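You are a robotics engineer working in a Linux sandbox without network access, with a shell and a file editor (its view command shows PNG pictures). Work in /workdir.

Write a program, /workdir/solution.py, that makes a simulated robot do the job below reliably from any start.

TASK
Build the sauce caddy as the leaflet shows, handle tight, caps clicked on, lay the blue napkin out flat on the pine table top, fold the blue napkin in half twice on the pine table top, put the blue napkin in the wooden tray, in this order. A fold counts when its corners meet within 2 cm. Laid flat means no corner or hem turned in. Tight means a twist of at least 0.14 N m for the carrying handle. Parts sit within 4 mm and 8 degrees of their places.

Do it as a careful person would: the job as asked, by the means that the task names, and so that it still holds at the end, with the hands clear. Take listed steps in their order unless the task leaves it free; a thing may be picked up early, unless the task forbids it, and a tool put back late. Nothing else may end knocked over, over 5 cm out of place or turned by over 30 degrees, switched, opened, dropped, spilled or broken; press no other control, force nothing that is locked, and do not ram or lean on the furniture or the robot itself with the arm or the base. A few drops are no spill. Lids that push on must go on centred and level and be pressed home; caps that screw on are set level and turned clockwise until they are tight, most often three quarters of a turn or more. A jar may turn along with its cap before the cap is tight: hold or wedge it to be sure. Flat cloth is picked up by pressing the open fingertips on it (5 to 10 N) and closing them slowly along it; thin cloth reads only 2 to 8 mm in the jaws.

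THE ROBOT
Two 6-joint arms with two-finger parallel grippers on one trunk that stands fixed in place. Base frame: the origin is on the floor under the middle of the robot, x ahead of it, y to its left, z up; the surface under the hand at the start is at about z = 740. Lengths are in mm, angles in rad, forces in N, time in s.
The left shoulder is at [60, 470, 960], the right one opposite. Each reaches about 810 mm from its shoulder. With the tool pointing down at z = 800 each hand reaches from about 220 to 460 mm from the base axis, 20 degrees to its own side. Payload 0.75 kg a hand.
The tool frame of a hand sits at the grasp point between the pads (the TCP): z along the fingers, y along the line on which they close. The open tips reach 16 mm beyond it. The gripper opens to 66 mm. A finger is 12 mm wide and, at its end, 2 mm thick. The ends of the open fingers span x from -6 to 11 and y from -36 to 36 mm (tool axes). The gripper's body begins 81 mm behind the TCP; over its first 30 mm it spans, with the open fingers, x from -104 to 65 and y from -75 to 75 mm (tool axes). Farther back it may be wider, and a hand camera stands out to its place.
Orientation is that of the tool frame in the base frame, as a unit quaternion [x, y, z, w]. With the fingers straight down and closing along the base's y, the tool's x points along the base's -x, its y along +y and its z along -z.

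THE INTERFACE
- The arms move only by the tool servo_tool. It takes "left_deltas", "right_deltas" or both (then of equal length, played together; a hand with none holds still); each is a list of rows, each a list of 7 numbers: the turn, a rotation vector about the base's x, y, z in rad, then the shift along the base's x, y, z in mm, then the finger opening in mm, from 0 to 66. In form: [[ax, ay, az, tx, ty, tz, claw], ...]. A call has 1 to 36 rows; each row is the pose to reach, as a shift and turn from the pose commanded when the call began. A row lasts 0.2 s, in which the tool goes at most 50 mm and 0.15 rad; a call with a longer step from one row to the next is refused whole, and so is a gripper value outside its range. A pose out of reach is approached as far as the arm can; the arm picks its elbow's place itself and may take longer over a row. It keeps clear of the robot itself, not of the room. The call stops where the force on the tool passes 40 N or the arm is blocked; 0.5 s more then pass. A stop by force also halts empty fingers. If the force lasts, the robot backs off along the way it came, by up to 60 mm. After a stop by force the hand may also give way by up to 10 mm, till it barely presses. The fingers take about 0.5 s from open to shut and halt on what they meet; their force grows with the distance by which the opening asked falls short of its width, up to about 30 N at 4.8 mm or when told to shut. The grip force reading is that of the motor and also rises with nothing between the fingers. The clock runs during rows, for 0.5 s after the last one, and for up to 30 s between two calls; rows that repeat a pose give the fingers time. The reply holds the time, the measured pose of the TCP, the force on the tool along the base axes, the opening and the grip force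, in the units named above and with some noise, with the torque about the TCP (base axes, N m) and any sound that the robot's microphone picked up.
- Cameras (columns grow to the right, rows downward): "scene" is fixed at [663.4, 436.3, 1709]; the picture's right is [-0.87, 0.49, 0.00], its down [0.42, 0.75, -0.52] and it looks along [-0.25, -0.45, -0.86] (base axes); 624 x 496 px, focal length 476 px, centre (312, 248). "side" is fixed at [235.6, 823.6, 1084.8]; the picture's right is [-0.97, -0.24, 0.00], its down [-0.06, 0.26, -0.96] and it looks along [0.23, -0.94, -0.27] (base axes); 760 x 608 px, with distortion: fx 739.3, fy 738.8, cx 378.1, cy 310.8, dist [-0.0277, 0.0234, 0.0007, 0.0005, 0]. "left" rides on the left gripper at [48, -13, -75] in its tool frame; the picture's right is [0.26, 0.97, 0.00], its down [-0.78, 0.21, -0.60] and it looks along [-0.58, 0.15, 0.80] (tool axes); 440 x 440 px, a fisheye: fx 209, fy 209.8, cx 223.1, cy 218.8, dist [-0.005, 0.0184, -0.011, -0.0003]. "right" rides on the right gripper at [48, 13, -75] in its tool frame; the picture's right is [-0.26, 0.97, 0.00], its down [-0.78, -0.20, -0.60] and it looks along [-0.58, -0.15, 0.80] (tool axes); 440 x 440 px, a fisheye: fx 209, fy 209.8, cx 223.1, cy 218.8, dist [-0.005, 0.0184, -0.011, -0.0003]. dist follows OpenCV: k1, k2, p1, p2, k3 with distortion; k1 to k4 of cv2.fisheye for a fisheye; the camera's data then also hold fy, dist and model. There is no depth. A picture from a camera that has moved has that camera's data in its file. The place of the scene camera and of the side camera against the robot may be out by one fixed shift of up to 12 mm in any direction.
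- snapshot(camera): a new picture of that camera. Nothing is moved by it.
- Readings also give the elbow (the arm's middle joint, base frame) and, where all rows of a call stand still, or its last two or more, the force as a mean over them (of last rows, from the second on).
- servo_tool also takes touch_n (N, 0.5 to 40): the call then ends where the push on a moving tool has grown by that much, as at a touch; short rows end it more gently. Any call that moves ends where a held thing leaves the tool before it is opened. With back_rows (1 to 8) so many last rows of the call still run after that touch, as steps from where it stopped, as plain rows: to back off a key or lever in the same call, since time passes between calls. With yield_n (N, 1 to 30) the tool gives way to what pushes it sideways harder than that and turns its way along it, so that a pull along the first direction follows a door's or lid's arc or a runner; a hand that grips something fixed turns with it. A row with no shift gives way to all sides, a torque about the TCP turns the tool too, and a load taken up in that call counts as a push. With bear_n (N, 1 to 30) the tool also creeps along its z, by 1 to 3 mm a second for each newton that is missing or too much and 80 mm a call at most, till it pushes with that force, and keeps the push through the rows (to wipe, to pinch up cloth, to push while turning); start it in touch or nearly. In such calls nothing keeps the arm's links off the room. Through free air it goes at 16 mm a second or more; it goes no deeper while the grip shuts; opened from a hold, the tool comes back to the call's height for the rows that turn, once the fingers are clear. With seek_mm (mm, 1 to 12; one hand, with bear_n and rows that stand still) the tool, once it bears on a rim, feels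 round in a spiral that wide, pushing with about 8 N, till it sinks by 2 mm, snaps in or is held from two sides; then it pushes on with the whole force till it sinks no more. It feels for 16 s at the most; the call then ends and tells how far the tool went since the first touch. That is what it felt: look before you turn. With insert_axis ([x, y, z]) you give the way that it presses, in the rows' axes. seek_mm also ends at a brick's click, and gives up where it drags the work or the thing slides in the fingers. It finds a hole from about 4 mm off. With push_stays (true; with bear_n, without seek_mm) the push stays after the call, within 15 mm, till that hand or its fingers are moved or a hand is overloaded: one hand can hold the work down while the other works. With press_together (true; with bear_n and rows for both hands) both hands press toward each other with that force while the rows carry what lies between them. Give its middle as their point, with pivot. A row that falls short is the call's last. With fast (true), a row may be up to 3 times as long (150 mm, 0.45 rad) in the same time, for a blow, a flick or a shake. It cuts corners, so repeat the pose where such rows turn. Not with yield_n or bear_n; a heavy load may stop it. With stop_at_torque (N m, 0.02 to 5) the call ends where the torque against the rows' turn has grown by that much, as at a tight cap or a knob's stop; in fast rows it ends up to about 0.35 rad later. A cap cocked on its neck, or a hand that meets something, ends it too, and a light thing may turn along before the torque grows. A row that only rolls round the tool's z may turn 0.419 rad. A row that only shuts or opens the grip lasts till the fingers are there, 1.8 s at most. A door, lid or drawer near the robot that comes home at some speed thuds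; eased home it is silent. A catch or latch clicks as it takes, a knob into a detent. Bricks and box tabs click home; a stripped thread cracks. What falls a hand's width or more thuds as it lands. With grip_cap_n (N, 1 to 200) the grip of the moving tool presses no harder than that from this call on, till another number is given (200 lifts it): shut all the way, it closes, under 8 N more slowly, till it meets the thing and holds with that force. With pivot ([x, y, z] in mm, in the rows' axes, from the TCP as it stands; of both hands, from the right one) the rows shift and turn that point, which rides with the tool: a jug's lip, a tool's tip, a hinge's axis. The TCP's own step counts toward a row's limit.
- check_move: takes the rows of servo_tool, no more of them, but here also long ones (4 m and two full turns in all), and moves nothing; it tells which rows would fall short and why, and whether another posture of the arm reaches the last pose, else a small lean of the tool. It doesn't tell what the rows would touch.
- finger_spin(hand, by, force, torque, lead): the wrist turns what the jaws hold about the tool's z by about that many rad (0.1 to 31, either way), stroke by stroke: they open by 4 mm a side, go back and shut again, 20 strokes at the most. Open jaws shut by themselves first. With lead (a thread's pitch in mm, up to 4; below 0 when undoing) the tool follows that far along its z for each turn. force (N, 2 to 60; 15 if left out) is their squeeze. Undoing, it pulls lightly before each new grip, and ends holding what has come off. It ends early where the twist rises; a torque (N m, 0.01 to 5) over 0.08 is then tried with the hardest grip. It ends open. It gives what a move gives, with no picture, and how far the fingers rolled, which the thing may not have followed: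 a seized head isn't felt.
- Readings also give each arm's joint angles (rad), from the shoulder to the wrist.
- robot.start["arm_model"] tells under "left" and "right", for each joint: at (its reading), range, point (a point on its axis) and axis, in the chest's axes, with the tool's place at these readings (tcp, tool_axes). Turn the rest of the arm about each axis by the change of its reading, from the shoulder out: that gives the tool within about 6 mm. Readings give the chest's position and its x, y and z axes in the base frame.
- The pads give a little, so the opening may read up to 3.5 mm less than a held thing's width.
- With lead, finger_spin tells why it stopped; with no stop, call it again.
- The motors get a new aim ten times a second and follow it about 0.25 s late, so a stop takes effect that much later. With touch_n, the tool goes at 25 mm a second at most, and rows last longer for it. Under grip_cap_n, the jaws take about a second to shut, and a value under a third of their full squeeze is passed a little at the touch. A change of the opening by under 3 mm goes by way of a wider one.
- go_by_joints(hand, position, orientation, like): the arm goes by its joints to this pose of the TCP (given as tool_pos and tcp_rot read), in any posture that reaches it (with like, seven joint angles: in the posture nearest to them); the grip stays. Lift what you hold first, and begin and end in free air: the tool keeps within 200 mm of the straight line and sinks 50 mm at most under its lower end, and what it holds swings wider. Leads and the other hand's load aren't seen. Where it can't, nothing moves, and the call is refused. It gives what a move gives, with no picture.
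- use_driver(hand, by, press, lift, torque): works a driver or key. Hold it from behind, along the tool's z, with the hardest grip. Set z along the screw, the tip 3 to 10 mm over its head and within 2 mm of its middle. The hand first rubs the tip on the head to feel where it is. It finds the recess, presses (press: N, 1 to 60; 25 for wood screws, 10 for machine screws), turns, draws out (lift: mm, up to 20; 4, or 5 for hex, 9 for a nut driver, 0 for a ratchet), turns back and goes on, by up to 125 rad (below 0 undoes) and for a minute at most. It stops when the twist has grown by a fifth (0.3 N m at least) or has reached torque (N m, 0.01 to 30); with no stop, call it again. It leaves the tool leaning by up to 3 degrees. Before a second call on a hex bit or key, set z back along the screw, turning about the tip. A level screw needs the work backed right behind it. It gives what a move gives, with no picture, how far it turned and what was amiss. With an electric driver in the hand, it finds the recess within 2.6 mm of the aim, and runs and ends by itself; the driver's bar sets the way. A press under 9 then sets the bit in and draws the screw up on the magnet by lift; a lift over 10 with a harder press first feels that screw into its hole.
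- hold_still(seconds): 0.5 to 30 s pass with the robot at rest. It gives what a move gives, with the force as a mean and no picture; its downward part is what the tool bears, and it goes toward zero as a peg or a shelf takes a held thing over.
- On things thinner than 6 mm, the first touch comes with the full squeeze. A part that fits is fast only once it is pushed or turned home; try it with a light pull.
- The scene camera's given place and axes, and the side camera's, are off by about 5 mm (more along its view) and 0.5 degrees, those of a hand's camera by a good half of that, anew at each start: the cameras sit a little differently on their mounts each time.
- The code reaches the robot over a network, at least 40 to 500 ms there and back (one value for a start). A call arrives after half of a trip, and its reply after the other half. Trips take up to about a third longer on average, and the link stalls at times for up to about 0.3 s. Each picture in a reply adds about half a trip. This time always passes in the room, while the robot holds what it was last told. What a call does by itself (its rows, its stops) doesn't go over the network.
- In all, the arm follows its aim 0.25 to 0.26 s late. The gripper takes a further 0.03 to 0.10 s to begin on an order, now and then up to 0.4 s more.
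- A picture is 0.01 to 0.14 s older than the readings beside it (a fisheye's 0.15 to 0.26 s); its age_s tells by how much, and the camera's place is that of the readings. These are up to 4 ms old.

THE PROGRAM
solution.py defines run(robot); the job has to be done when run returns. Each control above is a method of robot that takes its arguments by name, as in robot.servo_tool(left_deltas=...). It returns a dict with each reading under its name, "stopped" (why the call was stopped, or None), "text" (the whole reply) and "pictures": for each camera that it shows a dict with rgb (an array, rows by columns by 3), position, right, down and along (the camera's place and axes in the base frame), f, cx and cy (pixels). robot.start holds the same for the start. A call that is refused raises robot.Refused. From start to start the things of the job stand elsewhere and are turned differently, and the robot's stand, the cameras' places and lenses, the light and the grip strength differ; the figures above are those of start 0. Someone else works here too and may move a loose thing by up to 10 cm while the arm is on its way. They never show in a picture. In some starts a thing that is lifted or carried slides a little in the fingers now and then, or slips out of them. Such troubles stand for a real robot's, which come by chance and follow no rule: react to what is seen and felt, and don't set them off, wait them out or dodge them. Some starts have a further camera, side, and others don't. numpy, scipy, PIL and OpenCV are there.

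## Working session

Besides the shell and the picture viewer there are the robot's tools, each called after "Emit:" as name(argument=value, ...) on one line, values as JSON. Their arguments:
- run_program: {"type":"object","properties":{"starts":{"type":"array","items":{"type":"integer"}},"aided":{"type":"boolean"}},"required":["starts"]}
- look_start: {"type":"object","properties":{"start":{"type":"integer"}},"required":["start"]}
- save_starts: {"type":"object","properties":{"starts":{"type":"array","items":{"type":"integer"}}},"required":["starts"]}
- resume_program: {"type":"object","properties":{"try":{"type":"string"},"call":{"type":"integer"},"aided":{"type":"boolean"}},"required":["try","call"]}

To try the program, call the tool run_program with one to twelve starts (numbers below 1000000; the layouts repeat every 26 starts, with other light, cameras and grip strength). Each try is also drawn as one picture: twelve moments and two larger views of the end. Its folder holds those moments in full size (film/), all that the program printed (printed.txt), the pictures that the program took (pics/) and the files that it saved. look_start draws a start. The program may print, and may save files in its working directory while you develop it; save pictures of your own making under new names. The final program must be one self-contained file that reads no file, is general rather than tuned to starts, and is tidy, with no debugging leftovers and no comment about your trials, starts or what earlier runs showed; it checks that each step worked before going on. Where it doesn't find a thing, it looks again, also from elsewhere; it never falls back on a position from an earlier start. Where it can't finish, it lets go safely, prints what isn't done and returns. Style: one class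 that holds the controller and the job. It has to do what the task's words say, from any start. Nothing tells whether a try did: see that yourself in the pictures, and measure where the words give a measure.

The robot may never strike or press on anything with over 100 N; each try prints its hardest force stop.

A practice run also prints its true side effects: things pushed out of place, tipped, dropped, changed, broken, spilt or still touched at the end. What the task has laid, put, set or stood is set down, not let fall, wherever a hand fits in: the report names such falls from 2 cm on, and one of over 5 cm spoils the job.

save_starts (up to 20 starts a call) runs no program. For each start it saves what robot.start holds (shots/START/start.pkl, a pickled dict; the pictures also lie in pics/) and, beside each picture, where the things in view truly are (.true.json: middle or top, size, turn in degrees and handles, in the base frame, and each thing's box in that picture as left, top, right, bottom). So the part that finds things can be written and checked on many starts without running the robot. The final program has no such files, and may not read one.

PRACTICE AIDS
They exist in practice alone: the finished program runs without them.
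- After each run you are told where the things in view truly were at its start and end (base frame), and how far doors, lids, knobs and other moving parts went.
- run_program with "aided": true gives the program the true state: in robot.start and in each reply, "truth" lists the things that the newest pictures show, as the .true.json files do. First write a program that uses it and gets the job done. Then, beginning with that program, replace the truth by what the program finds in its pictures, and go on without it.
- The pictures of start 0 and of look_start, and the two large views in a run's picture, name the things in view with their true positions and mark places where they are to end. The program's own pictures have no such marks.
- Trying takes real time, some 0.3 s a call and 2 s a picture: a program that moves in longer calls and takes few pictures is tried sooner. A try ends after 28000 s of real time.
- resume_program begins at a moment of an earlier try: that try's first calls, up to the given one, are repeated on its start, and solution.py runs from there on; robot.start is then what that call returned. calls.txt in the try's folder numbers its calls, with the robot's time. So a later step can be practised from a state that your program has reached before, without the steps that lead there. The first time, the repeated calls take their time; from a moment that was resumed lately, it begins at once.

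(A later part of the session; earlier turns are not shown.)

Emit:
run_program(starts=[8,34,60,86,112,138,164,190,216,242,268,294], aided=true)

```text
start 8: the program ran to its end; ended at 520 s after 281 calls; force stops 0; side effects: none; picture: runs/092_start8/film.png
truly, at the start (base frame, mm): sauce caddy middle [387.0, 189.0, 760.0], turned 14.0 degrees; red squeeze bottle middle [521.0, 262.0, 787.0], turned -5.0 degrees; yellow squeeze bottle middle [565.0, 385.0, 787.0], turned -21.0 degrees; green squeeze bottle middle [473.0, 333.0, 787.0], turned -176.0 degrees; salt shaker middle [587.0, -340.0, 778.0], turned 22.0 degrees; carrying handle middle [523.0, -261.0, 811.0], turned -173.0 degrees; red nozzle cap middle [544.0, 456.0, 756.0], turned 23.0 degrees; yellow nozzle cap middle [427.0, 426.0, 756.0], turned -20.0 degrees; green nozzle cap middle [573.0, -16.0, 756.0], turned -116.0 degrees; blue napkin middle [447.0, -52.0, 761.0], its own corners [[450.0, -18.0, 741.0], [419.0, -131.0, 742.0], [411.0, -1.0, 741.0], [507.0, 41.0, 740.0]], 19% lying open; pine table top top [590.0, 0.0, 740.0], turned 90.0 degrees; tray top [377.0, -354.0, 745.0], turned -91.0 degrees; wooden tray middle [377.0, -354.0, 751.0], turned -91.0 degrees
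truly, at the end (base frame, mm): sauce caddy middle [366.0, 274.0, 760.0], turned 13.0 degrees; red squeeze bottle middle [521.0, 262.0, 787.0], turned -5.0 degrees; yellow squeeze bottle middle [565.0, 385.0, 787.0], turned -21.0 degrees; green squeeze bottle middle [473.0, 333.0, 787.0], turned -176.0 degrees; salt shaker middle [587.0, -340.0, 778.0], turned 22.0 degrees; carrying handle middle [429.0, -625.0, 811.0], turned 140.0 degrees; red nozzle cap middle [544.0, 456.0, 756.0], turned 23.0 degrees; yellow nozzle cap middle [427.0, 426.0, 756.0], turned -20.0 degrees; green nozzle cap middle [555.0, -628.0, 756.0], turned -95.0 degrees; blue napkin middle [350.0, 80.0, 749.0], its own corners [[265.0, 85.0, 741.0], [272.0, 98.0, 741.0], [304.0, 113.0, 756.0], [405.0, 174.0, 746.0]], 23% lying open; pine table top top [590.0, 0.0, 740.0], turned 90.0 degrees; tray top [377.0, -354.0, 745.0], turned -91.0 degrees; wooden tray middle [377.0, -354.0, 751.0], turned -91.0 degrees

start 34: the program ran to its end; ended at 469 s after 236 calls; force stops 0; side effects: none; picture: runs/092_start34/film.png
truly, at the start (base frame, mm): sauce caddy middle [387.0, 189.0, 760.0], turned 14.0 degrees; red squeeze bottle middle [521.0, 262.0, 787.0], turned -5.0 degrees; yellow squeeze bottle middle [565.0, 385.0, 787.0], turned -21.0 degrees; green squeeze bottle middle [473.0, 333.0, 787.0], turned -176.0 degrees; salt shaker middle [587.0, -340.0, 778.0], turned 22.0 degrees; carrying handle middle [523.0, -261.0, 811.0], turned -173.0 degrees; red nozzle cap middle [544.0, 456.0, 756.0], turned 23.0 degrees; yellow nozzle cap middle [427.0, 426.0, 756.0], turned -20.0 degrees; green nozzle cap middle [573.0, -16.0, 756.0], turned -116.0 degrees;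 blue napkin middle [447.0, -52.0, 761.0], its own corners [[450.0, -18.0, 741.0], [419.0, -131.0, 742.0], [411.0, -1.0, 741.0], [507.0, 41.0, 740.0]], 19% lying open; pine table top top [590.0, 0.0, 740.0], turned 90.0 degrees; tray top [377.0, -354.0, 745.0], turned -91.0 degrees; wooden tray middle [377.0, -354.0, 751.0], turned -91.0 degrees; leaflet middle [765.0, 45.0, 873.0], turned -82.0 degrees
truly, at the end (base frame, mm): sauce caddy middle [363.0, 273.0, 760.0], turned 13.0 degrees; red squeeze bottle middle [521.0, 262.0, 787.0], turned -5.0 degrees; yellow squeeze bottle middle [565.0, 385.0, 787.0], turned -21.0 degrees; green squeeze bottle middle [473.0, 333.0, 787.0], turned -176.0 degrees; salt shaker middle [587.0, -340.0, 778.0], turned 22.0 degrees; carrying handle middle [430.0, -625.0, 811.0], turned 141.0 degrees; yellow nozzle cap middle [427.0, 426.0, 756.0], turned -20.0 degrees; blue napkin middle [354.0, 79.0, 748.0], its own corners [[289.0, 134.0, 741.0], [263.0, 125.0, 750.0], [413.0, 143.0, 743.0], [277.0, 127.0, 741.0]], 26% lying open; pine table top top [590.0, 0.0, 740.0], turned 90.0 degrees; tray top [377.0, -354.0, 745.0], turned -91.0 degrees; wooden tray middle [377.0, -354.0, 751.0], turned -91.0 degrees

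start 60: the program ran to its end; ended at 472 s after 238 calls; force stops 0; side effects: none; picture: runs/092_start60/film.png
truly, at the start (base frame, mm): sauce caddy middle [387.0, 189.0, 760.0], turned 14.0 degrees; red squeeze bottle middle [521.0, 262.0, 787.0], turned -5.0 degrees; yellow squeeze bottle middle [565.0, 385.0, 787.0], turned -21.0 degrees; green squeeze bottle middle [473.0, 333.0, 787.0], turned -176.0 degrees; salt shaker middle [587.0, -340.0, 778.0], turned 22.0 degrees; carrying handle middle [523.0, -261.0, 811.0], turned -173.0 degrees; red nozzle cap middle [544.0, 456.0, 756.0], turned 23.0 degrees; yellow nozzle cap middle [427.0, 426.0, 756.0], turned -20.0 degrees; green nozzle cap middle [573.0, -16.0, 756.0], turned -116.0 degrees; blue napkin middle [447.0, -52.0, 761.0], its own corners [[450.0, -18.0, 741.0], [419.0, -131.0, 742.0], [411.0, -1.0, 741.0], [507.0, 41.0, 740.0]], 19% lying open; pine table top top [590.0, 0.0, 740.0], turned 90.0 degrees; tray top [377.0, -354.0, 745.0], turned -91.0 degrees; wooden tray middle [377.0, -354.0, 751.0], turned -91.0 degrees
truly, at the end (base frame, mm): sauce caddy middle [369.0, 274.0, 760.0], turned 13.0 degrees; red squeeze bottle middle [521.0, 262.0, 787.0], turned -5.0 degrees; yellow squeeze bottle middle [565.0, 385.0, 787.0], turned -21.0 degrees; green squeeze bottle middle [473.0, 333.0, 787.0], turned -176.0 degrees; salt shaker middle [587.0, -340.0, 778.0], turned 22.0 degrees; carrying handle middle [429.0, -625.0, 811.0], turned 140.0 degrees; red nozzle cap middle [544.0, 456.0, 756.0], turned 23.0 degrees; yellow nozzle cap middle [427.0, 426.0, 756.0], turned -20.0 degrees; green nozzle cap middle [556.0, -630.0, 756.0], turned -100.0 degrees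; blue napkin middle [365.0, 72.0, 747.0], its own corners [[287.0, 119.0, 743.0], [304.0, 140.0, 742.0], [292.0, 138.0, 741.0], [300.0, 131.0, 758.0]], 26% lying open; pine table top top [590.0, 0.0, 740.0], turned 90.0 degrees; tray top [377.0, -354.0, 745.0], turned -91.0 degrees; wooden tray middle [377.0, -354.0, 751.0], turned -91.0 degrees

start 86: the program ran to its end; ended at 370 s after 159 calls; force stops 0; side effects: none; picture: runs/092_start86/film.png
truly, at the start (base frame, mm): sauce caddy middle [387.0, 189.0, 760.0], turned 14.0 degrees; red squeeze bottle middle [521.0, 262.0, 787.0], turned -5.0 degrees; yellow squeeze bottle middle [565.0, 385.0, 787.0], turned -21.0 degrees; green squeeze bottle middle [473.0, 333.0, 787.0], turned -176.0 degrees; salt shaker middle [587.0, -340.0, 778.0], turned 22.0 degrees; carrying handle middle [523.0, -261.0, 811.0], turned -173.0 degrees; red nozzle cap middle [544.0, 456.0, 756.0], turned 23.0 degrees; yellow nozzle cap middle [427.0, 426.0, 756.0], turned -20.0 degrees; green nozzle cap middle [573.0, -16.0, 756.0], turned -116.0 degrees; blue napkin middle [447.0, -52.0, 761.0], its own corners [[450.0, -18.0, 741.0], [419.0, -131.0, 742.0], [411.0, -1.0, 741.0], [507.0, 41.0, 740.0]], 19% lying open; pine table top top [590.0, 0.0, 740.0], turned 90.0 degrees; tray top [377.0, -354.0, 745.0], turned -91.0 degrees; wooden tray middle [377.0, -354.0, 751.0], turned -91.0 degrees
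truly, at the end (base frame, mm): sauce caddy middle [365.0, 273.0, 760.0], turned 13.0 degrees; red squeeze bottle middle [521.0, 262.0, 787.0], turned -5.0 degrees; yellow squeeze bottle middle [565.0, 385.0, 787.0], turned -21.0 degrees; green squeeze bottle middle [473.0, 333.0, 787.0], turned -176.0 degrees; salt shaker middle [587.0, -340.0, 778.0], turned 22.0 degrees; carrying handle middle [431.0, -625.0, 811.0], turned 141.0 degrees; red nozzle cap middle [544.0, 456.0, 756.0], turned 23.0 degrees; yellow nozzle cap middle [427.0, 426.0, 756.0], turned -20.0 degrees; green nozzle cap middle [556.0, -626.0, 756.0], turned -97.0 degrees; blue napkin middle [504.0, -22.0, 744.0], its own corners [[560.0, -167.0, 741.0], [554.0, -153.0, 740.0], [564.0, 126.0, 745.0], [564.0, 119.0, 750.0]], 47% lying open; pine table top top [590.0, 0.0, 740.0], turned 90.0 degrees; tray top [377.0, -354.0, 745.0], turned -91.0 degrees; wooden tray middle [377.0, -354.0, 751.0], turned -91.0 degrees; leaflet middle [765.0, 45.0, 873.0], turned -82.0 degrees
KeyError: 'time'

start 112: the program ran to its end; ended at 351 s after 155 calls; force stops 0; side effects: none; picture: runs/092_start112/film.png
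truly, at the start (base frame, mm): sauce caddy middle [387.0, 189.0, 760.0], turned 14.0 degrees; red squeeze bottle middle [521.0, 262.0, 787.0], turned -5.0 degrees; yellow squeeze bottle middle [565.0, 385.0, 787.0], turned -21.0 degrees; green squeeze bottle middle [473.0, 333.0, 787.0], turned -176.0 degrees; salt shaker middle [587.0, -340.0, 778.0], turned 22.0 degrees; carrying handle middle [523.0, -261.0, 811.0], turned -173.0 degrees; red nozzle cap middle [544.0, 456.0, 756.0], turned 23.0 degrees; yellow nozzle cap middle [427.0, 426.0, 756.0], turned -20.0 degrees; green nozzle cap middle [573.0, -16.0, 756.0], turned -116.0 degrees; blue napkin middle [447.0, -52.0, 761.0], its own corners [[450.0, -18.0, 741.0], [419.0, -131.0, 742.0], [411.0, -1.0, 741.0], [507.0, 41.0, 740.0]], 19% lying open; pine table top top [590.0, 0.0, 740.0], turned 90.0 degrees; tray top [377.0, -354.0, 745.0], turned -91.0 degrees; wooden tray middle [377.0, -354.0, 751.0], turned -91.0 degrees
truly, at the end (base frame, mm): sauce caddy middle [365.0, 275.0, 760.0], turned 13.0 degrees; red squeeze bottle middle [521.0, 262.0, 787.0], turned -5.0 degrees; yellow squeeze bottle middle [565.0, 385.0, 787.0], turned -21.0 degrees; green squeeze bottle middle [473.0, 333.0, 787.0], turned -176.0 degrees; salt shaker middle [587.0, -340.0, 778.0], turned 22.0 degrees; carrying handle middle [431.0, -624.0, 811.0], turned 141.0 degrees; red nozzle cap middle [544.0, 456.0, 756.0], turned 23.0 degrees; yellow nozzle cap middle [427.0, 426.0, 756.0], turned -20.0 degrees; green nozzle cap middle [556.0, -627.0, 756.0], turned -98.0 degrees; blue napkin middle [491.0, 4.0, 747.0], its own corners [[549.0, -148.0, 741.0], [499.0, 14.0, 741.0], [570.0, 120.0, 758.0], [561.0, 124.0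, 747.0]], 43% lying open; pine table top top [590.0, 0.0, 740.0], turned 90.0 degrees; tray top [377.0, -354.0, 745.0], turned -91.0 degrees; wooden tray middle [377.0, -354.0, 751.0], turned -91.0 degrees; leaflet middle [765.0, 45.0, 873.0], turned -82.0 degrees
KeyError: 'time'

start 138: the program ran to its end; ended at 339 s after 156 calls; force stops 0; side effects: none; picture: runs/092_start138/film.png
truly, at the start (base frame, mm): sauce caddy middle [387.0, 189.0, 760.0], turned 14.0 degrees; red squeeze bottle middle [521.0, 262.0, 787.0], turned -5.0 degrees; yellow squeeze bottle middle [565.0, 385.0, 787.0], turned -21.0 degrees; green squeeze bottle middle [473.0, 333.0, 787.0], turned -176.0 degrees; salt shaker middle [587.0, -340.0, 778.0], turned 22.0 degrees; carrying handle middle [523.0, -261.0, 811.0], turned -173.0 degrees; red nozzle cap middle [544.0, 456.0, 756.0], turned 23.0 degrees; yellow nozzle cap middle [427.0, 426.0, 756.0], turned -20.0 degrees; green nozzle cap middle [573.0, -16.0, 756.0], turned -116.0 degrees; blue napkin middle [447.0, -52.0, 761.0], its own corners [[450.0, -18.0, 741.0], [419.0, -131.0, 742.0], [411.0, -1.0, 741.0], [507.0, 41.0, 740.0]], 19% lying open; pine table top top [590.0, 0.0, 740.0], turned 90.0 degrees; tray top [377.0, -354.0, 745.0], turned -91.0 degrees; wooden tray middle [377.0, -354.0, 751.0], turned -91.0 degrees
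truly, at the end (base frame, mm): sauce caddy middle [366.0, 274.0, 760.0], turned 13.0 degrees; red squeeze bottle middle [521.0, 262.0, 787.0], turned -5.0 degrees; yellow squeeze bottle middle [565.0, 385.0, 787.0], turned -21.0 degrees; green squeeze bottle middle [473.0, 333.0, 787.0], turned -176.0 degrees; salt shaker middle [587.0, -340.0, 778.0], turned 22.0 degrees; carrying handle middle [429.0, -626.0, 811.0], turned 140.0 degrees; yellow nozzle cap middle [427.0, 426.0, 756.0], turned -20.0 degrees; green nozzle cap middle [554.0, -628.0, 756.0], turned -98.0 degrees; blue napkin middle [486.0, 18.0, 743.0], its own corners [[578.0, -159.0, 741.0], [318.0, -62.0, 741.0], [404.0, 201.0, 741.0], [497.0, 83.0, 741.0]], 79% lying open; pine table top top [590.0, 0.0, 740.0], turned 90.0 degrees; tray top [377.0, -354.0, 745.0], turned -91.0 degrees; wooden tray middle [377.0, -354.0, 751.0], turned -91.0 degrees; leaflet middle [765.0, 45.0, 873.0], turned -82.0 degrees
KeyError: 'time'

start 164: the program ran to its end; ended at 341 s after 163 calls; force stops 0; side effects: none; picture: runs/092_start164/film.png
truly, at the start (base frame, mm): sauce caddy middle [387.0, 189.0, 760.0], turned 14.0 degrees; red squeeze bottle middle [521.0, 262.0, 787.0], turned -5.0 degrees; yellow squeeze bottle middle [565.0, 385.0, 787.0], turned -21.0 degrees; green squeeze bottle middle [473.0, 333.0, 787.0], turned -176.0 degrees; salt shaker middle [587.0, -340.0, 778.0], turned 22.0 degrees; carrying handle middle [523.0, -261.0, 811.0], turned -173.0 degrees; red nozzle cap middle [544.0, 456.0, 756.0], turned 23.0 degrees; yellow nozzle cap middle [427.0, 426.0, 756.0], turned -20.0 degrees; green nozzle cap middle [573.0, -16.0, 756.0], turned -116.0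 degrees; blue napkin middle [447.0, -52.0, 761.0], its own corners [[450.0, -18.0, 741.0], [419.0, -131.0, 742.0], [411.0, -1.0, 741.0], [507.0, 41.0, 740.0]], 19% lying open; pine table top top [590.0, 0.0, 740.0], turned 90.0 degrees; tray top [377.0, -354.0, 745.0], turned -91.0 degrees; wooden tray middle [377.0, -354.0, 751.0], turned -91.0 degrees
truly, at the end (base frame, mm): sauce caddy middle [366.0, 274.0, 760.0], turned 13.0 degrees; red squeeze bottle middle [541.0, 275.0, 787.0], turned 4.0 degrees; yellow squeeze bottle middle [565.0, 385.0, 787.0], turned -21.0 degrees; green squeeze bottle middle [473.0, 333.0, 787.0], turned -176.0 degrees; salt shaker middle [587.0, -340.0, 778.0], turned 22.0 degrees; carrying handle middle [429.0, -625.0, 811.0], turned 141.0 degrees; red nozzle cap middle [544.0, 456.0, 756.0], turned 23.0 degrees; yellow nozzle cap middle [427.0, 426.0, 756.0], turned -20.0 degrees; green nozzle cap middle [556.0, -629.0, 756.0], turned -99.0 degrees; blue napkin middle [494.0, -21.0, 744.0], its own corners [[549.0, -223.0, 753.0], [373.0, -23.0, 749.0], [570.0, 148.0, 755.0], [377.0, -8.0, 755.0]], 47% lying open; pine table top top [590.0, 0.0, 740.0], turned 90.0 degrees; tray top [377.0, -354.0, 745.0], turned -91.0 degrees; wooden tray middle [377.0, -354.0, 751.0], turned -91.0 degrees; leaflet middle [765.0, 45.0, 873.0], turned -82.0 degrees
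KeyError: 'time'

start 190: the program ran to its end; ended at 348 s after 160 calls; force stops 0; side effects: none; picture: runs/092_start190/film.png
truly, at the start (base frame, mm): sauce caddy middle [387.0, 189.0, 760.0], turned 14.0 degrees; red squeeze bottle middle [521.0, 262.0, 787.0], turned -5.0 degrees; yellow squeeze bottle middle [565.0, 385.0, 787.0], turned -21.0 degrees; green squeeze bottle middle [473.0, 333.0, 787.0], turned -176.0 degrees; salt shaker middle [587.0, -340.0, 778.0], turned 22.0 degrees; carrying handle middle [523.0, -261.0, 811.0], turned -173.0 degrees; red nozzle cap middle [544.0, 456.0, 756.0], turned 23.0 degrees; yellow nozzle cap middle [427.0, 426.0, 756.0], turned -20.0 degrees; green nozzle cap middle [573.0, -16.0, 756.0], turned -116.0 degrees; blue napkin middle [447.0, -52.0, 761.0], its own corners [[450.0, -18.0, 741.0], [419.0, -131.0, 742.0], [411.0, -1.0, 741.0], [507.0, 41.0, 740.0]], 19% lying open; pine table top top [590.0, 0.0, 740.0], turned 90.0 degrees; tray top [377.0, -354.0, 745.0], turned -91.0 degrees; wooden tray middle [377.0, -354.0, 751.0], turned -91.0 degrees; leaflet middle [765.0, 45.0, 873.0], turned -82.0 degrees
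truly, at the end (base frame, mm): sauce caddy middle [365.0, 272.0, 760.0], turned 14.0 degrees; red squeeze bottle middle [521.0, 262.0, 787.0], turned -5.0 degrees; yellow squeeze bottle middle [565.0, 385.0, 787.0], turned -21.0 degrees; green squeeze bottle middle [473.0, 333.0, 787.0], turned -176.0 degrees; salt shaker middle [587.0, -340.0, 778.0], turned 22.0 degrees; carrying handle middle [429.0, -626.0, 811.0], turned 140.0 degrees; yellow nozzle cap middle [427.0, 426.0, 756.0], turned -20.0 degrees; green nozzle cap middle [555.0, -627.0, 756.0], turned -99.0 degrees; blue napkin middle [445.0, -158.0, 747.0], its own corners [[578.0, -135.0, 741.0], [442.0, -150.0, 740.0], [405.0, -173.0, 741.0], [313.0, -160.0, 771.0]], 40% lying open; pine table top top [590.0, 0.0, 740.0], turned 90.0 degrees; tray top [377.0, -354.0, 745.0], turned -91.0 degrees; wooden tray middle [377.0, -354.0, 751.0], turned -91.0 degrees; leaflet middle [765.0, 45.0, 873.0], turned -82.0 degrees
KeyError: 'time'

start 216: the program ran to its end; ended at 504 s after 251 calls; force stops 0; side effects: none; picture: runs/092_start216/film.png
truly, at the start (base frame, mm): sauce caddy middle [387.0, 189.0, 760.0], turned 14.0 degrees; red squeeze bottle middle [521.0, 262.0, 787.0], turned -5.0 degrees; yellow squeeze bottle middle [565.0, 385.0, 787.0], turned -21.0 degrees; green squeeze bottle middle [473.0, 333.0, 787.0], turned -176.0 degrees; salt shaker middle [587.0, -340.0, 778.0], turned 22.0 degrees; carrying handle middle [523.0, -261.0, 811.0], turned -173.0 degrees; red nozzle cap middle [544.0, 456.0, 756.0], turned 23.0 degrees; yellow nozzle cap middle [427.0, 426.0, 756.0], turned -20.0 degrees; green nozzle cap middle [573.0, -16.0, 756.0], turned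 -116.0 degrees; blue napkin middle [447.0, -52.0, 761.0], its own corners [[450.0, -18.0, 741.0], [419.0, -131.0, 742.0], [411.0, -1.0, 741.0], [507.0, 41.0, 740.0]], 19% lying open; pine table top top [590.0, 0.0, 740.0], turned 90.0 degrees; tray top [377.0, -354.0, 745.0], turned -91.0 degrees; wooden tray middle [377.0, -354.0, 751.0], turned -91.0 degrees
truly, at the end (base frame, mm): sauce caddy middle [365.0, 272.0, 760.0], turned 13.0 degrees; red squeeze bottle middle [521.0, 262.0, 787.0], turned -5.0 degrees; yellow squeeze bottle middle [565.0, 385.0, 787.0], turned -21.0 degrees; green squeeze bottle middle [473.0, 333.0, 787.0], turned -176.0 degrees; salt shaker middle [587.0, -340.0, 778.0], turned 22.0 degrees; carrying handle middle [429.0, -625.0, 811.0], turned 148.0 degrees; red nozzle cap middle [544.0, 456.0, 756.0], turned 23.0 degrees; yellow nozzle cap middle [427.0, 426.0, 756.0], turned -20.0 degrees; green nozzle cap middle [555.0, -628.0, 756.0], turned -97.0 degrees; blue napkin middle [370.0, 87.0, 746.0], its own corners [[290.0, 150.0, 751.0], [289.0, 134.0, 741.0], [468.0, 171.0, 741.0], [303.0, 142.0, 786.0]], 32% lying open; pine table top top [590.0, 0.0, 740.0], turned 90.0 degrees; tray top [377.0, -354.0, 745.0], turned -91.0 degrees; wooden tray middle [377.0, -354.0, 751.0], turned -91.0 degrees

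start 242: the program ran to its end; ended at 529 s after 232 calls; force stops 0; side effects: none; picture: runs/092_start242/film.png
truly, at the start (base frame, mm): sauce caddy middle [387.0, 189.0, 760.0], turned 14.0 degrees; red squeeze bottle middle [521.0, 262.0, 787.0], turned -5.0 degrees; yellow squeeze bottle middle [565.0, 385.0, 787.0], turned -21.0 degrees; green squeeze bottle middle [473.0, 333.0, 787.0], turned -176.0 degrees; salt shaker middle [587.0, -340.0, 778.0], turned 22.0 degrees; carrying handle middle [523.0, -261.0, 811.0], turned -173.0 degrees; red nozzle cap middle [544.0, 456.0, 756.0], turned 23.0 degrees; yellow nozzle cap middle [427.0, 426.0, 756.0], turned -20.0 degrees; green nozzle cap middle [573.0, -16.0, 756.0], turned -116.0 degrees; blue napkin middle [447.0, -52.0, 761.0], its own corners [[450.0, -18.0, 741.0], [419.0, -131.0, 742.0], [411.0, -1.0, 741.0], [507.0, 41.0, 740.0]], 19% lying open; pine table top top [590.0, 0.0, 740.0], turned 90.0 degrees; tray top [377.0, -354.0, 745.0], turned -91.0 degrees; wooden tray middle [377.0, -354.0, 751.0], turned -91.0 degrees
truly, at the end (base frame, mm): sauce caddy middle [373.0, 275.0, 760.0], turned 13.0 degrees; red squeeze bottle middle [521.0, 262.0, 787.0], turned -5.0 degrees; yellow squeeze bottle middle [565.0, 385.0, 787.0], turned -21.0 degrees; green squeeze bottle middle [473.0, 333.0, 787.0], turned -176.0 degrees; salt shaker middle [587.0, -340.0, 778.0], turned 22.0 degrees; carrying handle middle [429.0, -622.0, 811.0], turned 146.0 degrees; red nozzle cap middle [544.0, 456.0, 756.0], turned 23.0 degrees; yellow nozzle cap middle [427.0, 426.0, 756.0], turned -20.0 degrees; blue napkin middle [342.0, 82.0, 745.0], its own corners [[281.0, 142.0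, 756.0], [277.0, 152.0, 741.0], [337.0, 129.0, 782.0], [296.0, 108.0, 742.0]], 25% lying open; pine table top top [590.0, 0.0, 740.0], turned 90.0 degrees; tray top [377.0, -354.0, 745.0], turned -91.0 degrees; wooden tray middle [377.0, -354.0, 751.0], turned -91.0 degrees

start 268: the program ran to its end; ended at 348 s after 164 calls; force stops 0; side effects: none; picture: runs/092_start268/film.png
truly, at the start (base frame, mm): sauce caddy middle [387.0, 189.0, 760.0], turned 14.0 degrees; red squeeze bottle middle [521.0, 262.0, 787.0], turned -5.0 degrees; yellow squeeze bottle middle [565.0, 385.0, 787.0], turned -21.0 degrees; green squeeze bottle middle [473.0, 333.0, 787.0], turned -176.0 degrees; salt shaker middle [587.0, -340.0, 778.0], turned 22.0 degrees; carrying handle middle [523.0, -261.0, 811.0], turned -173.0 degrees; red nozzle cap middle [544.0, 456.0, 756.0], turned 23.0 degrees; yellow nozzle cap middle [427.0, 426.0, 756.0], turned -20.0 degrees; green nozzle cap middle [573.0, -16.0, 756.0], turned -116.0 degrees; blue napkin middle [447.0, -52.0, 761.0], its own corners [[450.0, -18.0, 741.0], [419.0, -131.0, 742.0], [411.0, -1.0, 741.0], [507.0, 41.0, 740.0]], 19% lying open; pine table top top [590.0, 0.0, 740.0], turned 90.0 degrees; tray top [377.0, -354.0, 745.0], turned -91.0 degrees; wooden tray middle [377.0, -354.0, 751.0], turned -91.0 degrees
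truly, at the end (base frame, mm): sauce caddy middle [366.0, 274.0, 760.0], turned 13.0 degrees; red squeeze bottle middle [521.0, 262.0, 787.0], turned -5.0 degrees; yellow squeeze bottle middle [565.0, 385.0, 787.0], turned -21.0 degrees; green squeeze bottle middle [473.0, 333.0, 787.0], turned -176.0 degrees; salt shaker middle [587.0, -340.0, 778.0], turned 22.0 degrees; carrying handle middle [428.0, -625.0, 811.0], turned 140.0 degrees; red nozzle cap middle [544.0, 456.0, 756.0], turned 23.0 degrees; yellow nozzle cap middle [427.0, 426.0, 756.0], turned -20.0 degrees; green nozzle cap middle [556.0, -627.0, 756.0], turned -96.0 degrees; blue napkin middle [401.0, -1.0, 748.0], its own corners [[364.0, -175.0, 761.0], [334.0, -10.0, 741.0], [453.0, 184.0, 742.0], [376.0, 95.0, 772.0]], 44% lying open; pine table top top [590.0, 0.0, 740.0], turned 90.0 degrees; tray top [377.0, -354.0, 745.0], turned -91.0 degrees; wooden tray middle [377.0, -354.0, 751.0], turned -91.0 degrees; leaflet middle [765.0, 45.0, 873.0], turned -82.0 degrees
KeyError: 'time'

start 294: the program ran to its end; ended at 358 s after 167 calls; force stops 0; side effects: none; picture: runs/092_start294/film.png
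truly, at the start (base frame, mm): sauce caddy middle [387.0, 189.0, 760.0], turned 14.0 degrees; red squeeze bottle middle [521.0, 262.0, 787.0], turned -5.0 degrees; yellow squeeze bottle middle [565.0, 385.0, 787.0], turned -21.0 degrees; green squeeze bottle middle [473.0, 333.0, 787.0], turned -176.0 degrees; salt shaker middle [587.0, -340.0, 778.0], turned 22.0 degrees; carrying handle middle [523.0, -261.0, 811.0], turned -173.0 degrees; red nozzle cap middle [544.0, 456.0, 756.0], turned 23.0 degrees; yellow nozzle cap middle [427.0, 426.0, 756.0], turned -20.0 degrees; green nozzle cap middle [573.0, -16.0, 756.0], turned -116.0 degrees; blue napkin middle [447.0, -52.0, 761.0], its own corners [[450.0, -18.0, 741.0], [419.0, -131.0, 742.0], [411.0, -1.0, 741.0], [507.0, 41.0, 740.0]], 19% lying open; pine table top top [590.0, 0.0, 740.0], turned 90.0 degrees; tray top [377.0, -354.0, 745.0], turned -91.0 degrees; wooden tray middle [377.0, -354.0, 751.0], turned -91.0 degrees
truly, at the end (base frame, mm): sauce caddy middle [368.0, 275.0, 760.0], turned 13.0 degrees; red squeeze bottle middle [521.0, 262.0, 787.0], turned -5.0 degrees; yellow squeeze bottle middle [565.0, 385.0, 787.0], turned -21.0 degrees; green squeeze bottle middle [473.0, 333.0, 787.0], turned -176.0 degrees; salt shaker middle [587.0, -340.0, 778.0], turned 22.0 degrees; carrying handle middle [431.0, -625.0, 811.0], turned 142.0 degrees; red nozzle cap middle [544.0, 456.0, 756.0], turned 23.0 degrees; yellow nozzle cap middle [427.0, 426.0, 756.0], turned -20.0 degrees; green nozzle cap middle [556.0, -628.0, 756.0], turned -99.0 degrees; blue napkin middle [368.0, -23.0, 749.0], its own corners [[453.0, -47.0, 741.0], [445.0, -9.0, 745.0], [399.0, 70.0, 760.0], [421.0, 53.0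, 770.0]], 27% lying open; pine table top top [590.0, 0.0, 740.0], turned 90.0 degrees; tray top [377.0, -354.0, 745.0], turned -91.0 degrees; wooden tray middle [377.0, -354.0, 751.0], turned -91.0 degrees
KeyError: 'time'
```

```bash
cd /workdir/dev; python3 f1.py 092; python3 fs.py 092 | cut -c1-300
```

```text
92 8 L  bite(7,16) T(-15,54,10) down(-18,44,18) open(-30,54,23) off(-55,37,14) z1 1.0
92 8 R  bite(-50,40) T(25,39,8) down(13,-7,7) open(12,-7,4) off(14,-6,1) z1 1.0
92 34 L  bite(2,66) T(34,65,8) down(14,13,16) open(8,11,2) off(2,10,1) z1 1.0
92 34 R  bite(24,69) T(15,77,9) down(29,19,17) open(15,17,6) off(-1,14,2) z1 1.0
92 60 L  bite(27,44) T(22,50,8) down(34,15,7) open(31,18,13) off(9,13,16) z1 1.0
92 60 R  bite(23,57) T(34,51,10) down(44,10,36) open(47,14,38) off(11,-1,7) z1 1.0
92 216 L  bite(24,47) T(28,51,10) down(26,13,21) open(17,20,33) off(-23,17,2) z1 1.0
92 216 R  bite(23,55) T(35,40,7) down(47,8,21) open(62,5,14) off(-16,3,14) z1 1.0
92 242 L  bite(26,73) T(50,70,10) down(42,4,13) open(40,7,18) off(-17,21,3) z1 3.0
92 242 R  bite(24,67) T(20,69,8) down(44,20,9) open(19,4,15) off(11,5,15) z1 1.0
== 8
  flat z[0,11,0,4] s[289,278,293,293]
  fold_across A @163 fl16
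  fold_across A @198 down [[-18,-44,17],[13,-7,-3]] open [[-30,-54,22],[12,-7,-5]] off [[-55,-37,13],[14,-6,0]] fl71
  fold_along A @233 swivelled [69,16] view [68,16] held [66,16]/293 up [113,16] over [106,16] down [119,15]/165 open [118,15] off [118,15]/166 view [118,15] fl88
== 34
  flat z[1,1,0,2] s[257,279,241,287]
  fold_across B @155 down [[14,-13,15],[29,19,14]] open [[8,-11,1],[15,17,3]] off [[2,-10,0],[-1,14,1]] fl21
  fold_along B @190 swivelled [11,14] view [10,14] held [4,14]/285 up [118,13] over [90,13] down [87,13]/137 open [84,14] off [151,14]/151 view [151,14] fl39
== 60
  flat z[0,5,0,0] s[277,286,294,291]
  fold_across A @155 down [[34,-15,6],[44,10,35]] open [[31,-18,12],[47,14,37]] off [[9,-13,15],[11,-1,6]] fl5
  fold_along A @191 swivelled [22,11] view [22,11] held [11,13]/257 up [24,14] over [20,14] down [21,13]/41 open [40,12] off [23,12]/27 view [23,12] fl12
== 216
  flat z[0,0,19,0] s[291,283,283,279]
  fold_across A @167 down [[26,-13,12],[47,8,20]] open [[17,-20,25],[62,5,13]] off [[-23,-17,1],[-16,3,13]] fl22
  fold_along A @202 swivelled [27,22] view [28,22] held [27,21]/273 up [142,19] over [123,19] down [126,19]/183 open [122,19] off [173,19]/183 view [173,19] fl64
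== 242
  flat z[0,0,2,4] s[288,282,292,290]
  fold_across B @151 down [[42,-4,10],[44,20,8]] open [[40,-7,14],[19,4,14]] off [[-17,-21,0],[11,5,14]] fl18
  fold_along B @185 swivelled [24,17] view [25,18] held [9,18]/275 up [87,18] over [86,18] down [52,19]/61 open [61,19] off [61,18]/76 view [61,18] fl9
```

```bash
cd /workdir/dev; python3 f2.py 090 091 | grep -E "^==|view|held|down|off" | cut -c1-130 | awk '/^==/{print;next}{print}' | head -130
```

```text
== 090_start8 A
   view  (0,0,14) (2,1,14) (289,-11,5) (283,-3,1) 
   held  (11,-5,14) (14,-4,13) (269,-33,18) (261,-27,13) | (270,-33,15) (277,-120,7) g2.3 2.2
   down  (7,-3,14) (10,-1,13) (28,-21,16) (36,-9,18) | (31,-20,12) (33,-121,13) g2.3 2.3
   off   (0,-5,8) (3,-5,8) (2,-21,14) (8,-11,14) | (-7,19,111) (-8,-165,111) g40.1 39.8
== 090_start34 B
   view  (0,0,5) (4,2,5) (273,-6,7) (290,5,1) 
   held  (12,2,5) (16,4,4) (265,-8,25) (291,-2,1) | (272,-15,14) (274,-117,11) g1.9 1.9
   down  (8,3,3) (5,4,4) (28,-5,23) (121,-39,4) | (23,-12,11) (21,-110,14) g1.9 1.7
   off   (2,-7,1) (-2,-4,3) (-3,-6,3) (8,-4,11) | (-13,23,110) (-19,-147,105) g40.3 39.6
== 090_start60 A
   view  (0,0,1) (-8,2,9) (274,-7,7) (282,-2,1) 
   held  (12,3,1) (5,5,10) (253,-20,27) (261,-28,17) | (258,-25,14) (269,-100,11) g2.4 1.9
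   down  (-3,2,1) (-15,2,10) (15,-11,28) (8,-20,18) | (10,-16,14) (21,-108,15) g2.9 1.9
   off   (-42,-48,1) (-55,-49,7) (-68,-84,4) (-52,-100,15) | (-37,25,109) (-5,-161,105) g40.1 40.2
== 090_start86 B
   view  (0,0,4) (5,-7,19) (277,-24,19) (293,-10,1) 
   held  (12,-3,4) (17,-10,19) (269,-23,34) (276,-31,13) | (277,-29,15) (276,-130,7) g2.3 1.8
   down  (8,-2,2) (8,-7,6) (37,-6,29) (25,-26,11) | (33,-19,13) (28,-122,14) g1.9 2.2
   off   (-8,-23,3) (-8,-29,12) (-19,-34,1) (-13,-55,8) | (-2,18,110) (-10,-160,105) g40.6 40.4
== 090_start112 A
   view  (0,0,6) (6,16,12) (279,21,8) (279,1,4) 
   held  (6,-3,6) (12,14,12) (256,-5,37) (277,-15,11) | (260,-7,18) (272,-103,8) g1.9 2.0
   down  (6,2,1) (13,19,5) (20,0,33) (115,-95,32) | (21,-4,12) (23,-108,14) g1.9 2.0
   off   (-17,-30,1) (-14,-11,4) (-24,-13,7) (92,-124,27) | (-19,35,112) (-20,-148,106) g40.1 40.4
   view  (-17,-30,1) (-14,-11,4) (-24,-13,7) (92,-124,27) 
== 090_start138 B
   view  (0,0,1) (-5,7,1) (281,8,11) (284,11,2) 
   held  (8,-5,1) (3,1,1) (268,-9,28) (267,-10,20) | (267,-8,14) (268,-111,11) g1.7 1.8
   down  (3,-6,1) (-2,0,1) (20,-17,27) (18,-19,17) | (20,-15,11) (18,-118,12) g1.7 1.9
   off   (-1,-8,1) (-7,-3,1) (-8,-4,6) (-1,0,5) | (-11,24,112) (-17,-157,105) g40.7 39.8
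== 090_start164 A
   view  (0,0,1) (-5,-12,12) (266,18,14) (282,30,1) 
   held  (12,-7,1) (8,-20,13) (259,2,26) (261,0,15) | (262,1,17) (283,-90,6) g2.4 2.2
   down  (8,-8,1) (2,-22,11) (28,-24,22) (26,-29,11) | (29,-25,12) (40,-119,14) g2.4 2.1
   off   (-24,-56,1) (-30,-69,10) (-20,-59,4) (-7,-55,9) | (-15,9,111) (5,-167,106) g40.2 40.4
== 090_start190 B
   view  (0,0,1) (19,-1,17) (270,0,8) (287,2,3) 
   held  (11,-4,1) (32,-2,15) (262,-7,18) (270,-15,24) | (266,-11,15) (281,-108,7) g1.7 2.2
   down  (5,-1,0) (17,4,14) (28,-1,16) (20,-11,22) | (24,-5,12) (21,-102,14) g1.7 2.2
   off   (0,-7,1) (-6,-2,12) (3,-4,4) (-2,-11,16) | (-11,27,113) (-19,-139,108) g40.0 40.0
== 090_start216 A
   view  (0,0,6) (10,-10,20) (275,0,19) (282,10,1) 
   held  (10,-5,6) (22,-12,19) (247,-8,27) (252,-11,14) | (261,-16,3) (269,-101,7) g2.0 2.1
   down  (7,-6,4) (15,-3,15) (40,-1,38) (35,-7,23) | (30,-13,12) (34,-106,14) g2.0 2.1
   off   (-22,-46,2) (-22,-30,7) (-31,-32,9) (-14,-29,13) | (-10,26,111) (-5,-151,108) g40.0 39.6
== 090_start242 B
   view  (0,0,1) (12,-17,14) (292,5,1) (290,3,1) 
   held  (9,-4,1) (22,-21,14) (272,-17,24) (272,-17,20) | (274,-19,19) (288,-115,8) g2.0 2.0
   down  (3,-5,2) (13,-7,13) (28,-24,18) (27,-24,14) | (29,-24,12) (31,-119,11) g2.0 1.9
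   off   (7,3,1) (14,4,10) (9,-3,18) (24,-3,9) | (-8,9,112) (-3,-157,104) g40.6 40.0
== 090_start268 A
   view  (0,0,2) (5,-6,13) (285,-9,12) (284,-10,1) 
   held  (9,-2,2) (14,-8,13) (265,-30,41) (263,-32,16) | (265,-29,17) (270,-118,8) g2.2 1.8
   down  (8,-2,1) (12,-9,13) (28,-20,38) (25,-23,13) | (26,-19,13) (26,-115,12) g2.4 1.8
   off   (0,-22,1) (0,-23,10) (-23,-34,1) (-7,-49,17) | (-13,23,110) (-15,-158,107) g39.5 39.6
== 090_start294 B
   view  (0,0,9) (-1,-2,19) (267,-4,26) (274,-4,1) 
   held  (5,-4,9) (5,-6,19) (264,-28,34) (257,-24,14) | (257,-23,15) (270,-108,6) g2.2 2.0
   down  (-10,-4,1) (-11,-6,11) (-4,-30,32) (-2,-26,12) | (2,-22,11) (20,-112,11) g2.2 2.0
   off   (-11,-6,1) (-16,-5,9) (-39,2,6) (-21,-27,16) | (-43,1,110) (-12,-154,105) g39.8 40.2
== 091_start34 B
   view  (0,0,5) (9,-4,14) (287,5,3) (286,3,2) 
   held  (10,-1,5) (19,-5,14) (268,-16,14) (291,0,2) | (270,-15,15) (269,-117,9) g1.6 2.2
   down  (8,0,5) (15,-6,14) (23,-19,11) (101,-105,7) | (25,-17,11) (26,-124,13) g1.6 1.7
   off   (-31,25,1) (-30,22,2) (-43,19,13) (78,-53,6) | (13,-3,79) (11,-736,305) g48.2 62.0
   view  (-31,25,1) (-30,22,2) (-43,19,13) (78,-53,6) 
== 091_start60 A
   view  (0,0,3) (5,10,9) (284,13,3) (286,17,1) 
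   held  (9,1,3) (14,12,9) (273,-6,23) (274,-8,12) | (271,-5,15) (293,-100,6) g1.8 1.5
   down  (-1,1,3) (3,13,7) (27,-6,22) (25,-8,11) | (27,-3,12) (32,-103,13) g1.8 1.6
   off   (-13,-4,1) (-8,10,3) (-12,-3,10) (-3,-10,15) | (13,12,79) (20,-721,307) g47.4 61.9
== 091_start86 B
   view  (0,0,6) (22,-5,35) (264,-17,23) (284,0,3) 
   held  (6,-3,6) (31,-7,36) (253,-10,32) (269,-21,23) | (274,-23,16) (282,-112,9) g1.9 1.7
   down  (2,0,1) (13,-2,2) (26,4,27) (18,-17,19) | (20,-18,12) (16,-107,13) g1.9 1.7
   off   (-46,31,0) (-35,34,4) (-49,45,-8) (-37,40,19) | (8,-5,79) (11,-735,308) g48.6 61.6
== 091_start112 A
   view  (0,0,1) (12,23,14) (282,16,11) (293,-7,1) 
   held  (13,-2,1) (24,21,14) (271,-1,37) (298,-10,1) | (274,-3,19) (279,-115,7) g1.6 1.7
   view  (109,-268,1) (107,-166,13) (110,-47,26) (151,-202,15) 
== 091_start164 A
   view  (0,0,1) (6,8,25) (286,22,4) (288,22,3) 
   held  (9,1,1) (21,16,20) (272,0,14) (270,2,21) | (274,-1,13) (288,-93,8) g2.0 1.5
   down  (0,-2,1) (2,7,9) (23,-11,14) (24,-10,21) | (24,-11,12) (39,-109,13) g2.0 0.9
   off   (-21,6,1) (-22,15,4) (-22,18,10) (-19,13,8) | (11,3,79) (19,-728,306) g47.6 62.0
== 091_start190 B
   view  (0,0,1) (17,19,13) (285,25,1) (289,7,1) 
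   held  (11,-1,1) (27,19,13) (264,5,11) (285,2,1) | (272,-2,12) (282,-102,6) g1.7 2.2
   view  (80,-261,0) (147,-156,7) (130,-54,4) (135,-184,6) 
== 091_start242 B
   view  (0,0,4) (1,-10,17) (284,4,3) (293,-9,1) 
   held  (12,4,4) (13,-6,18) (262,-15,18) (296,-13,1) | (267,-20,16) (272,-119,7) g2.0 2.0
   view  (90,-293,4) (126,-152,5) (117,-58,1) (146,-193,10) 
== 091_start268 A
   view  (0,0,1) (-4,-26,5) (257,-11,17) (284,3,1) 
   held  (9,-4,1) (6,-30,6) (260,-10,25) (292,-1,1) | (267,-13,16) (280,-106,6) g0.7 1.7
   view  (33,-152,1) (113,-140,5) (80,-215,8) (133,-289,5) 
== 091_start294 B
   view  (0,0,5) (7,4,18) (284,6,17) (286,-7,1) 
   held  (10,-1,5) (17,3,17) (268,-12,36) (294,-14,5) | (272,-14,14) (267,-119,7) g1.7 1.7
   down  (7,-1,2) (4,13,11) (19,12,35) (106,-30,17) | (19,9,13) (20,-94,12) g1.7 1.7
   off   (-2,-4,1) (-10,14,6) (-12,36,1) (2,19,6) | (8,21,81) (6,-722,308) g47.7 61.5
```

```bash
cd /workdir/dev; cat replay.py; sed -n '/def measure(/,/^    def [a-z_]*(self, views, thing)/p' ../src/60_seeing.py | head -90; cat hooks.py | head -70
```

```text
import pickle,sys,os,glob,time
os.environ.setdefault('OMP_NUM_THREADS','1');os.environ.setdefault('OPENBLAS_NUM_THREADS','1')
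from sol import *
import sol
from mont import mont
cv2.setNumThreads(1)
exec(open('/workdir/dev/hooks.py').read())
def records(run):
    f=open(f'{run}/rec.pkl','rb');L=[]
    while True:
        try:L.append(pickle.load(f))
        except Exception:return L
def dec(r): return {**r,'pictures':{c:{**p,'rgb':cv2.imdecode(p['rgb'],1)} for c,p in r['pictures'].items()}}
class End(BaseException):pass
class Replay:
    class Refused(Exception):pass
    def __init__(s,run,stop=None): s.L=records(run);s.start=dec(s.L[0][2]);s.n=0;s.stop=stop
    def __getattr__(s,name):
        def f(**k):
            s.n+=1
            if s.n>=len(s.L) or s.L[s.n][0]!=name or (s.stop and s.n>s.stop): raise End(s.n,name)
            return dec(s.L[s.n][2])
        return f
def rundir(s,n=None): return sorted(glob.glob(f'/workdir/runs/{"%03d"%n if n else "*"}_start{s}'))[-1]
def mk(run,stop=None,log='/dev/null'):
    j=DevJob(Replay(run,stop));j.logfile=log;return j
COL=dict(red=(0,0,255),green=(0,255,0),yellow=(0,255,255),blue=(255,0,0),brown=(0,70,140),white=(255,255,255),dark=(120,0,120),pine=(90,110,110))
def paint(v): return np.clip(sum(v.maps[k][...,None]/255*np.array(c) for k,c in COL.items()),0,255).astype(np.uint8)
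def dots(im,uv,sc,col,r=7):
    for u in np.reshape(uv,(-1,2)):
        if np.abs(u).max()<2000:cv2.circle(im,tuple((((u+.5)*sc-.5)*8).astype(int).tolist()),r,col,-1,cv2.LINE_AA,3)
def show(v,things=(),sc=1,sight=(),mask=True):
    im=cv2.resize(v.smooth[...,::-1],None,fx=sc,fy=sc,interpolation=cv2.INTER_CUBIC)
    if mask:cv2.drawContours(im,cv2.findContours(cv2.resize(v.free,None,fx=sc,fy=sc,interpolation=0),cv2.RETR_LIST,1)[0],-1,(160,0,160),1)
    for t in things:
        if t.pos is None:continue
        P=template('leaflet')[0] if t.kind=='leaflet' else np.vstack([e[0] for e in outlines(t,(v.pos-t.pos)@t.rot)])
        dots(im,project(v,P@t.rot.T+t.pos),sc,(255,255,0))
    for s in sight:
        if s.view is v:dots(im,s.pixels,sc,(0,0,255))
    return im
def at(run,n):
    """Job restored just before call n+1 of a (possibly resumed) run"""
    d=f'/workdir/runs/{run}';first=pickle.load(open(d+'/states.pkl','rb'))[0]
    rb=Replay(d);j=DevJob.restore(rb,run,n);j.logfile='/dev/stdout';rb.n=n-first
    for _,_,r in rb.L[:rb.n+1]:j.reading.update(r)
    return j
    def measure(self, views, thing, sigma, frame=None, reaches=(8, 5, 3, 2, 2)):
        """Fits a thing, with all that is fitted to it, to its edges; gives the share found in place."""
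        change, parts = loosen(thing, sigma, frame), {thing.name: thing}
        for part in self.things.values():
            if part.fitted and part.base.name in parts:
                parts[part.name] = part
                part.unknowns = [change]
                part.pose = lambda part=part: compose(part.base.pose(), (part.offset, np.eye(3)))
                part.pos, part.rot = part.pose()
        sights = [(self.isolate(view, part), part) for view, part in product(views, parts.values())]
        for reach in reaches:
            sightings = [s for view, part in sights for s in self.edges(view, part, reach)]
            adjust(sightings, [change], .5 * reach)
        found = sum((abs(misfit(s)) < 1.2).sum() for s in sightings)
        return found / (sum(s.expected for s in sightings) + 5)

    def isolate(self, view, thing):
        """A copy of the view in which things that hide this one, or look like it, are masked."""
        view = Record(**{**vars(view), 'free': view.free.copy()})
        for other in self.things.values():
            if other is thing or other.pos is None or other.kind in ('table', 'leaflet'):
                continue
            hull = hull_points(other)
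            alike = other.colour == thing.colour and thing.kind != 'handle'
            hides = other.kind in PROFILE and (
                thing.pos is None or thing.kind not in PROFILE or other.pos[2] > thing.pos[2] + 60
                or (hull[:, 2].max() > thing.pos[2]
                    and norm((other.pos - view.pos)[:2]) < norm((thing.pos - view.pos)[:2])))
            if (alike or hides) and ((hull - view.pos) @ view.rot[:, 2]).min() > 0:
                blank_out(view.free, project(view, hull), 2)
        view.open, view.real = np.minimum(view.open, view.free), np.minimum(view.real, view.free)
        return view

    def recheck(self, views, thing):
np.set_printoptions(precision=2,suppress=True,linewidth=200)
TNAME={'caddy':'sauce caddy','salt':'salt shaker','handle':'carrying handle','tray':'wooden tray','table':'pine table top','leaflet':'leaflet',**{f'{c} bottle':f'{c} squeeze bottle' for c in SAUCES},**{f'{c} cap':f'{c} nozzle cap' for c in SAUCES}}
class DevJob(Job):
    logfile='log.txt'
    def __init__(s,robot):
        s.T={t['name']:t for t in robot.start.get('truth',[])};s.views=[]
        super().__init__(robot)
    def say(s,*a):
        with open(s.logfile,'a') as f: print('%d t%.0f'%(s.robot.n,s.reading['t']),*a,file=f)
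    def dump(s):
        return {k:v for k,v in vars(s).items() if k not in('robot','reading','views','things','arms','logfile') and not callable(v)}|dict(
          things={n:{k:(v.name if k=='base' and v else v) for k,v in vars(t).items() if k not in('pose','unknowns')} for n,t in s.things.items()},
          arms={h:{k:(v.name if k=='load' and v else v) for k,v in vars(a).items()} for h,a in s.arms.items()})
    @classmethod
    def restore(c,robot,run,n):
        f=open(f'/workdir/runs/{run}/states.pkl','rb')
        while True:
            m,d=pickle.load(f)
            if m==n:break
        s=c.__new__(c);s.robot=robot;robot.n=n;s.reading=dict(robot.start);vars(s).update(d)
        s.things={k:Record(**{'fall':0.,**t}) for k,t in d['things'].items()};s.arms={h:Record(**a) for h,a in d['arms'].items()}
        for t in s.things.values():t.base=s.things.get(t.base)
        for a in s.arms.values():a.load=s.things.get(a.load)
        return s
    def keep(s):
        if s.logfile=='log.txt':
            with open('states.pkl','ab') as f:pickle.dump((s.robot.n,s.dump()),f)
    def call(s,control,**k):
        s.keep()
        r=super().call(control,**k)
        s.T.update({t['name']:t for t in r.get('truth',[])})
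        x=[l.replace('; the commanded pose is now the measured one','')[:150] for l in r['text'].split('\n') if l and not l.startswith(('left_','right_','chest','t:','stops so far','left joints','right joints'))]
        if control!='snapshot' and (x or r['stopped']): s.say('  <',control,{a:b for a,b in k.items() if 'deltas' not in a and a!='insert_axis'},'STOP' if r['stopped'] else '',x)
        return r
    def truth(s,name): return s.T.get(TNAME.get(name,name))
    def tr(s,name):
        t=s.truth(name)
        return t and '[T %s z%s tilt %s yaw %s]'%(t['centre'][:2],t['foot_top_z'],t.get('tilt'),t['yaw'])
    def measure(s,views,thing,*a,**k):
        p=thing.pos;r=super().measure(views,thing,*a,**k)
        if len(views)<6 and k.get('reaches')!=(12,7,4,2) and not(len(a)>2 and a[2][0]==5):s.say('  measure',thing.name,thing.pos.round(1),'d',(thing.pos-p).round(1),'axis',np.degrees(thing.rot[:2,2]).round(1),'share %.2f'%r,s.tr(thing.name) or '')
        return r
    def settle(s,hand,pose,*a,**k):
        n=s.robot.n;r=super().settle(hand,pose,*a,**k);p,R=s.tool(hand)
        s.say('  settle',s.robot.n-n,(p-pose[0]).round(1),np.degrees(turn_vector(R@pose[1].T)).round(1));return r
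    def press(s,hand,*a,**k):
        p=s.tool(hand)[0];r=super().press(hand,*a,**k);L=s.arms[hand].load
        s.say('  press',a,k,'moved',(s.tool(hand)[0]-p).round(1),'F',s.reading[hand+'_ft_force'],'gap',s.gap(hand),'load-seat',(L.pos-s.seat(L)[0]).round(1) if L is not None and L.base is not None else '');return r
def _short(x):
    if isinstance(x,Record):return getattr(x,'name','rec')
    if isinstance(x,np.ndarray):return str(x.round(1).tolist()) if x.size<13 and x.shape!=(3,3) else 'arr'
    if isinstance(x,(list,tuple)):return '('+','.join(map(_short,x[:6]))+')'
    if isinstance(x,dict):return '{'+','.join(f'{k}:{_short(v)}' for k,v in x.items())+'}'
    if isinstance(x,float):return '%.2f'%x
    return getattr(x,'__name__',str(x))
def _trace(name):
    import functools
    def f(s,*a,**k):
        s.say('>',name,_short(a));r=getattr(Job,name)(s,*a,**k)
        if r is not None:s.say('=',name,_short(r),'gaps',s.gap('left'),s.gap('right'))
        return r
    if hasattr(Job,name):setattr(DevJob,name,functools.wraps(getattr(Job,name))(f))
for _n in open('/workdir/dev/traced.txt').read().split():_trace(_n)
def pairs(t):
    C=np.array(t['own_corners']);return [(f'{a}{b}',int(round(norm(C[a]-C[b])))) for a in range(4) for b in range(a) if norm(C[a]-C[b])<70]
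def _draw(s,tag,vs,o,marks=()):
    t=s.truth('blue napkin');c=np.array([420.,0,TABLE+2]) if o is None else (o.min(0)+o.max(0))/2
    s.say('NAP',tag,*([np.array(t['own_corners']).astype(int).tolist(),'open',round(100*t.get('lies_open',0)),t.get('top_z'),pairs(t)] if t else []))
    P=grid(c,220,220,1).reshape(441,441,3).transpose(1,0,2)[::-1,::-1]
    acc=0;W=0
```

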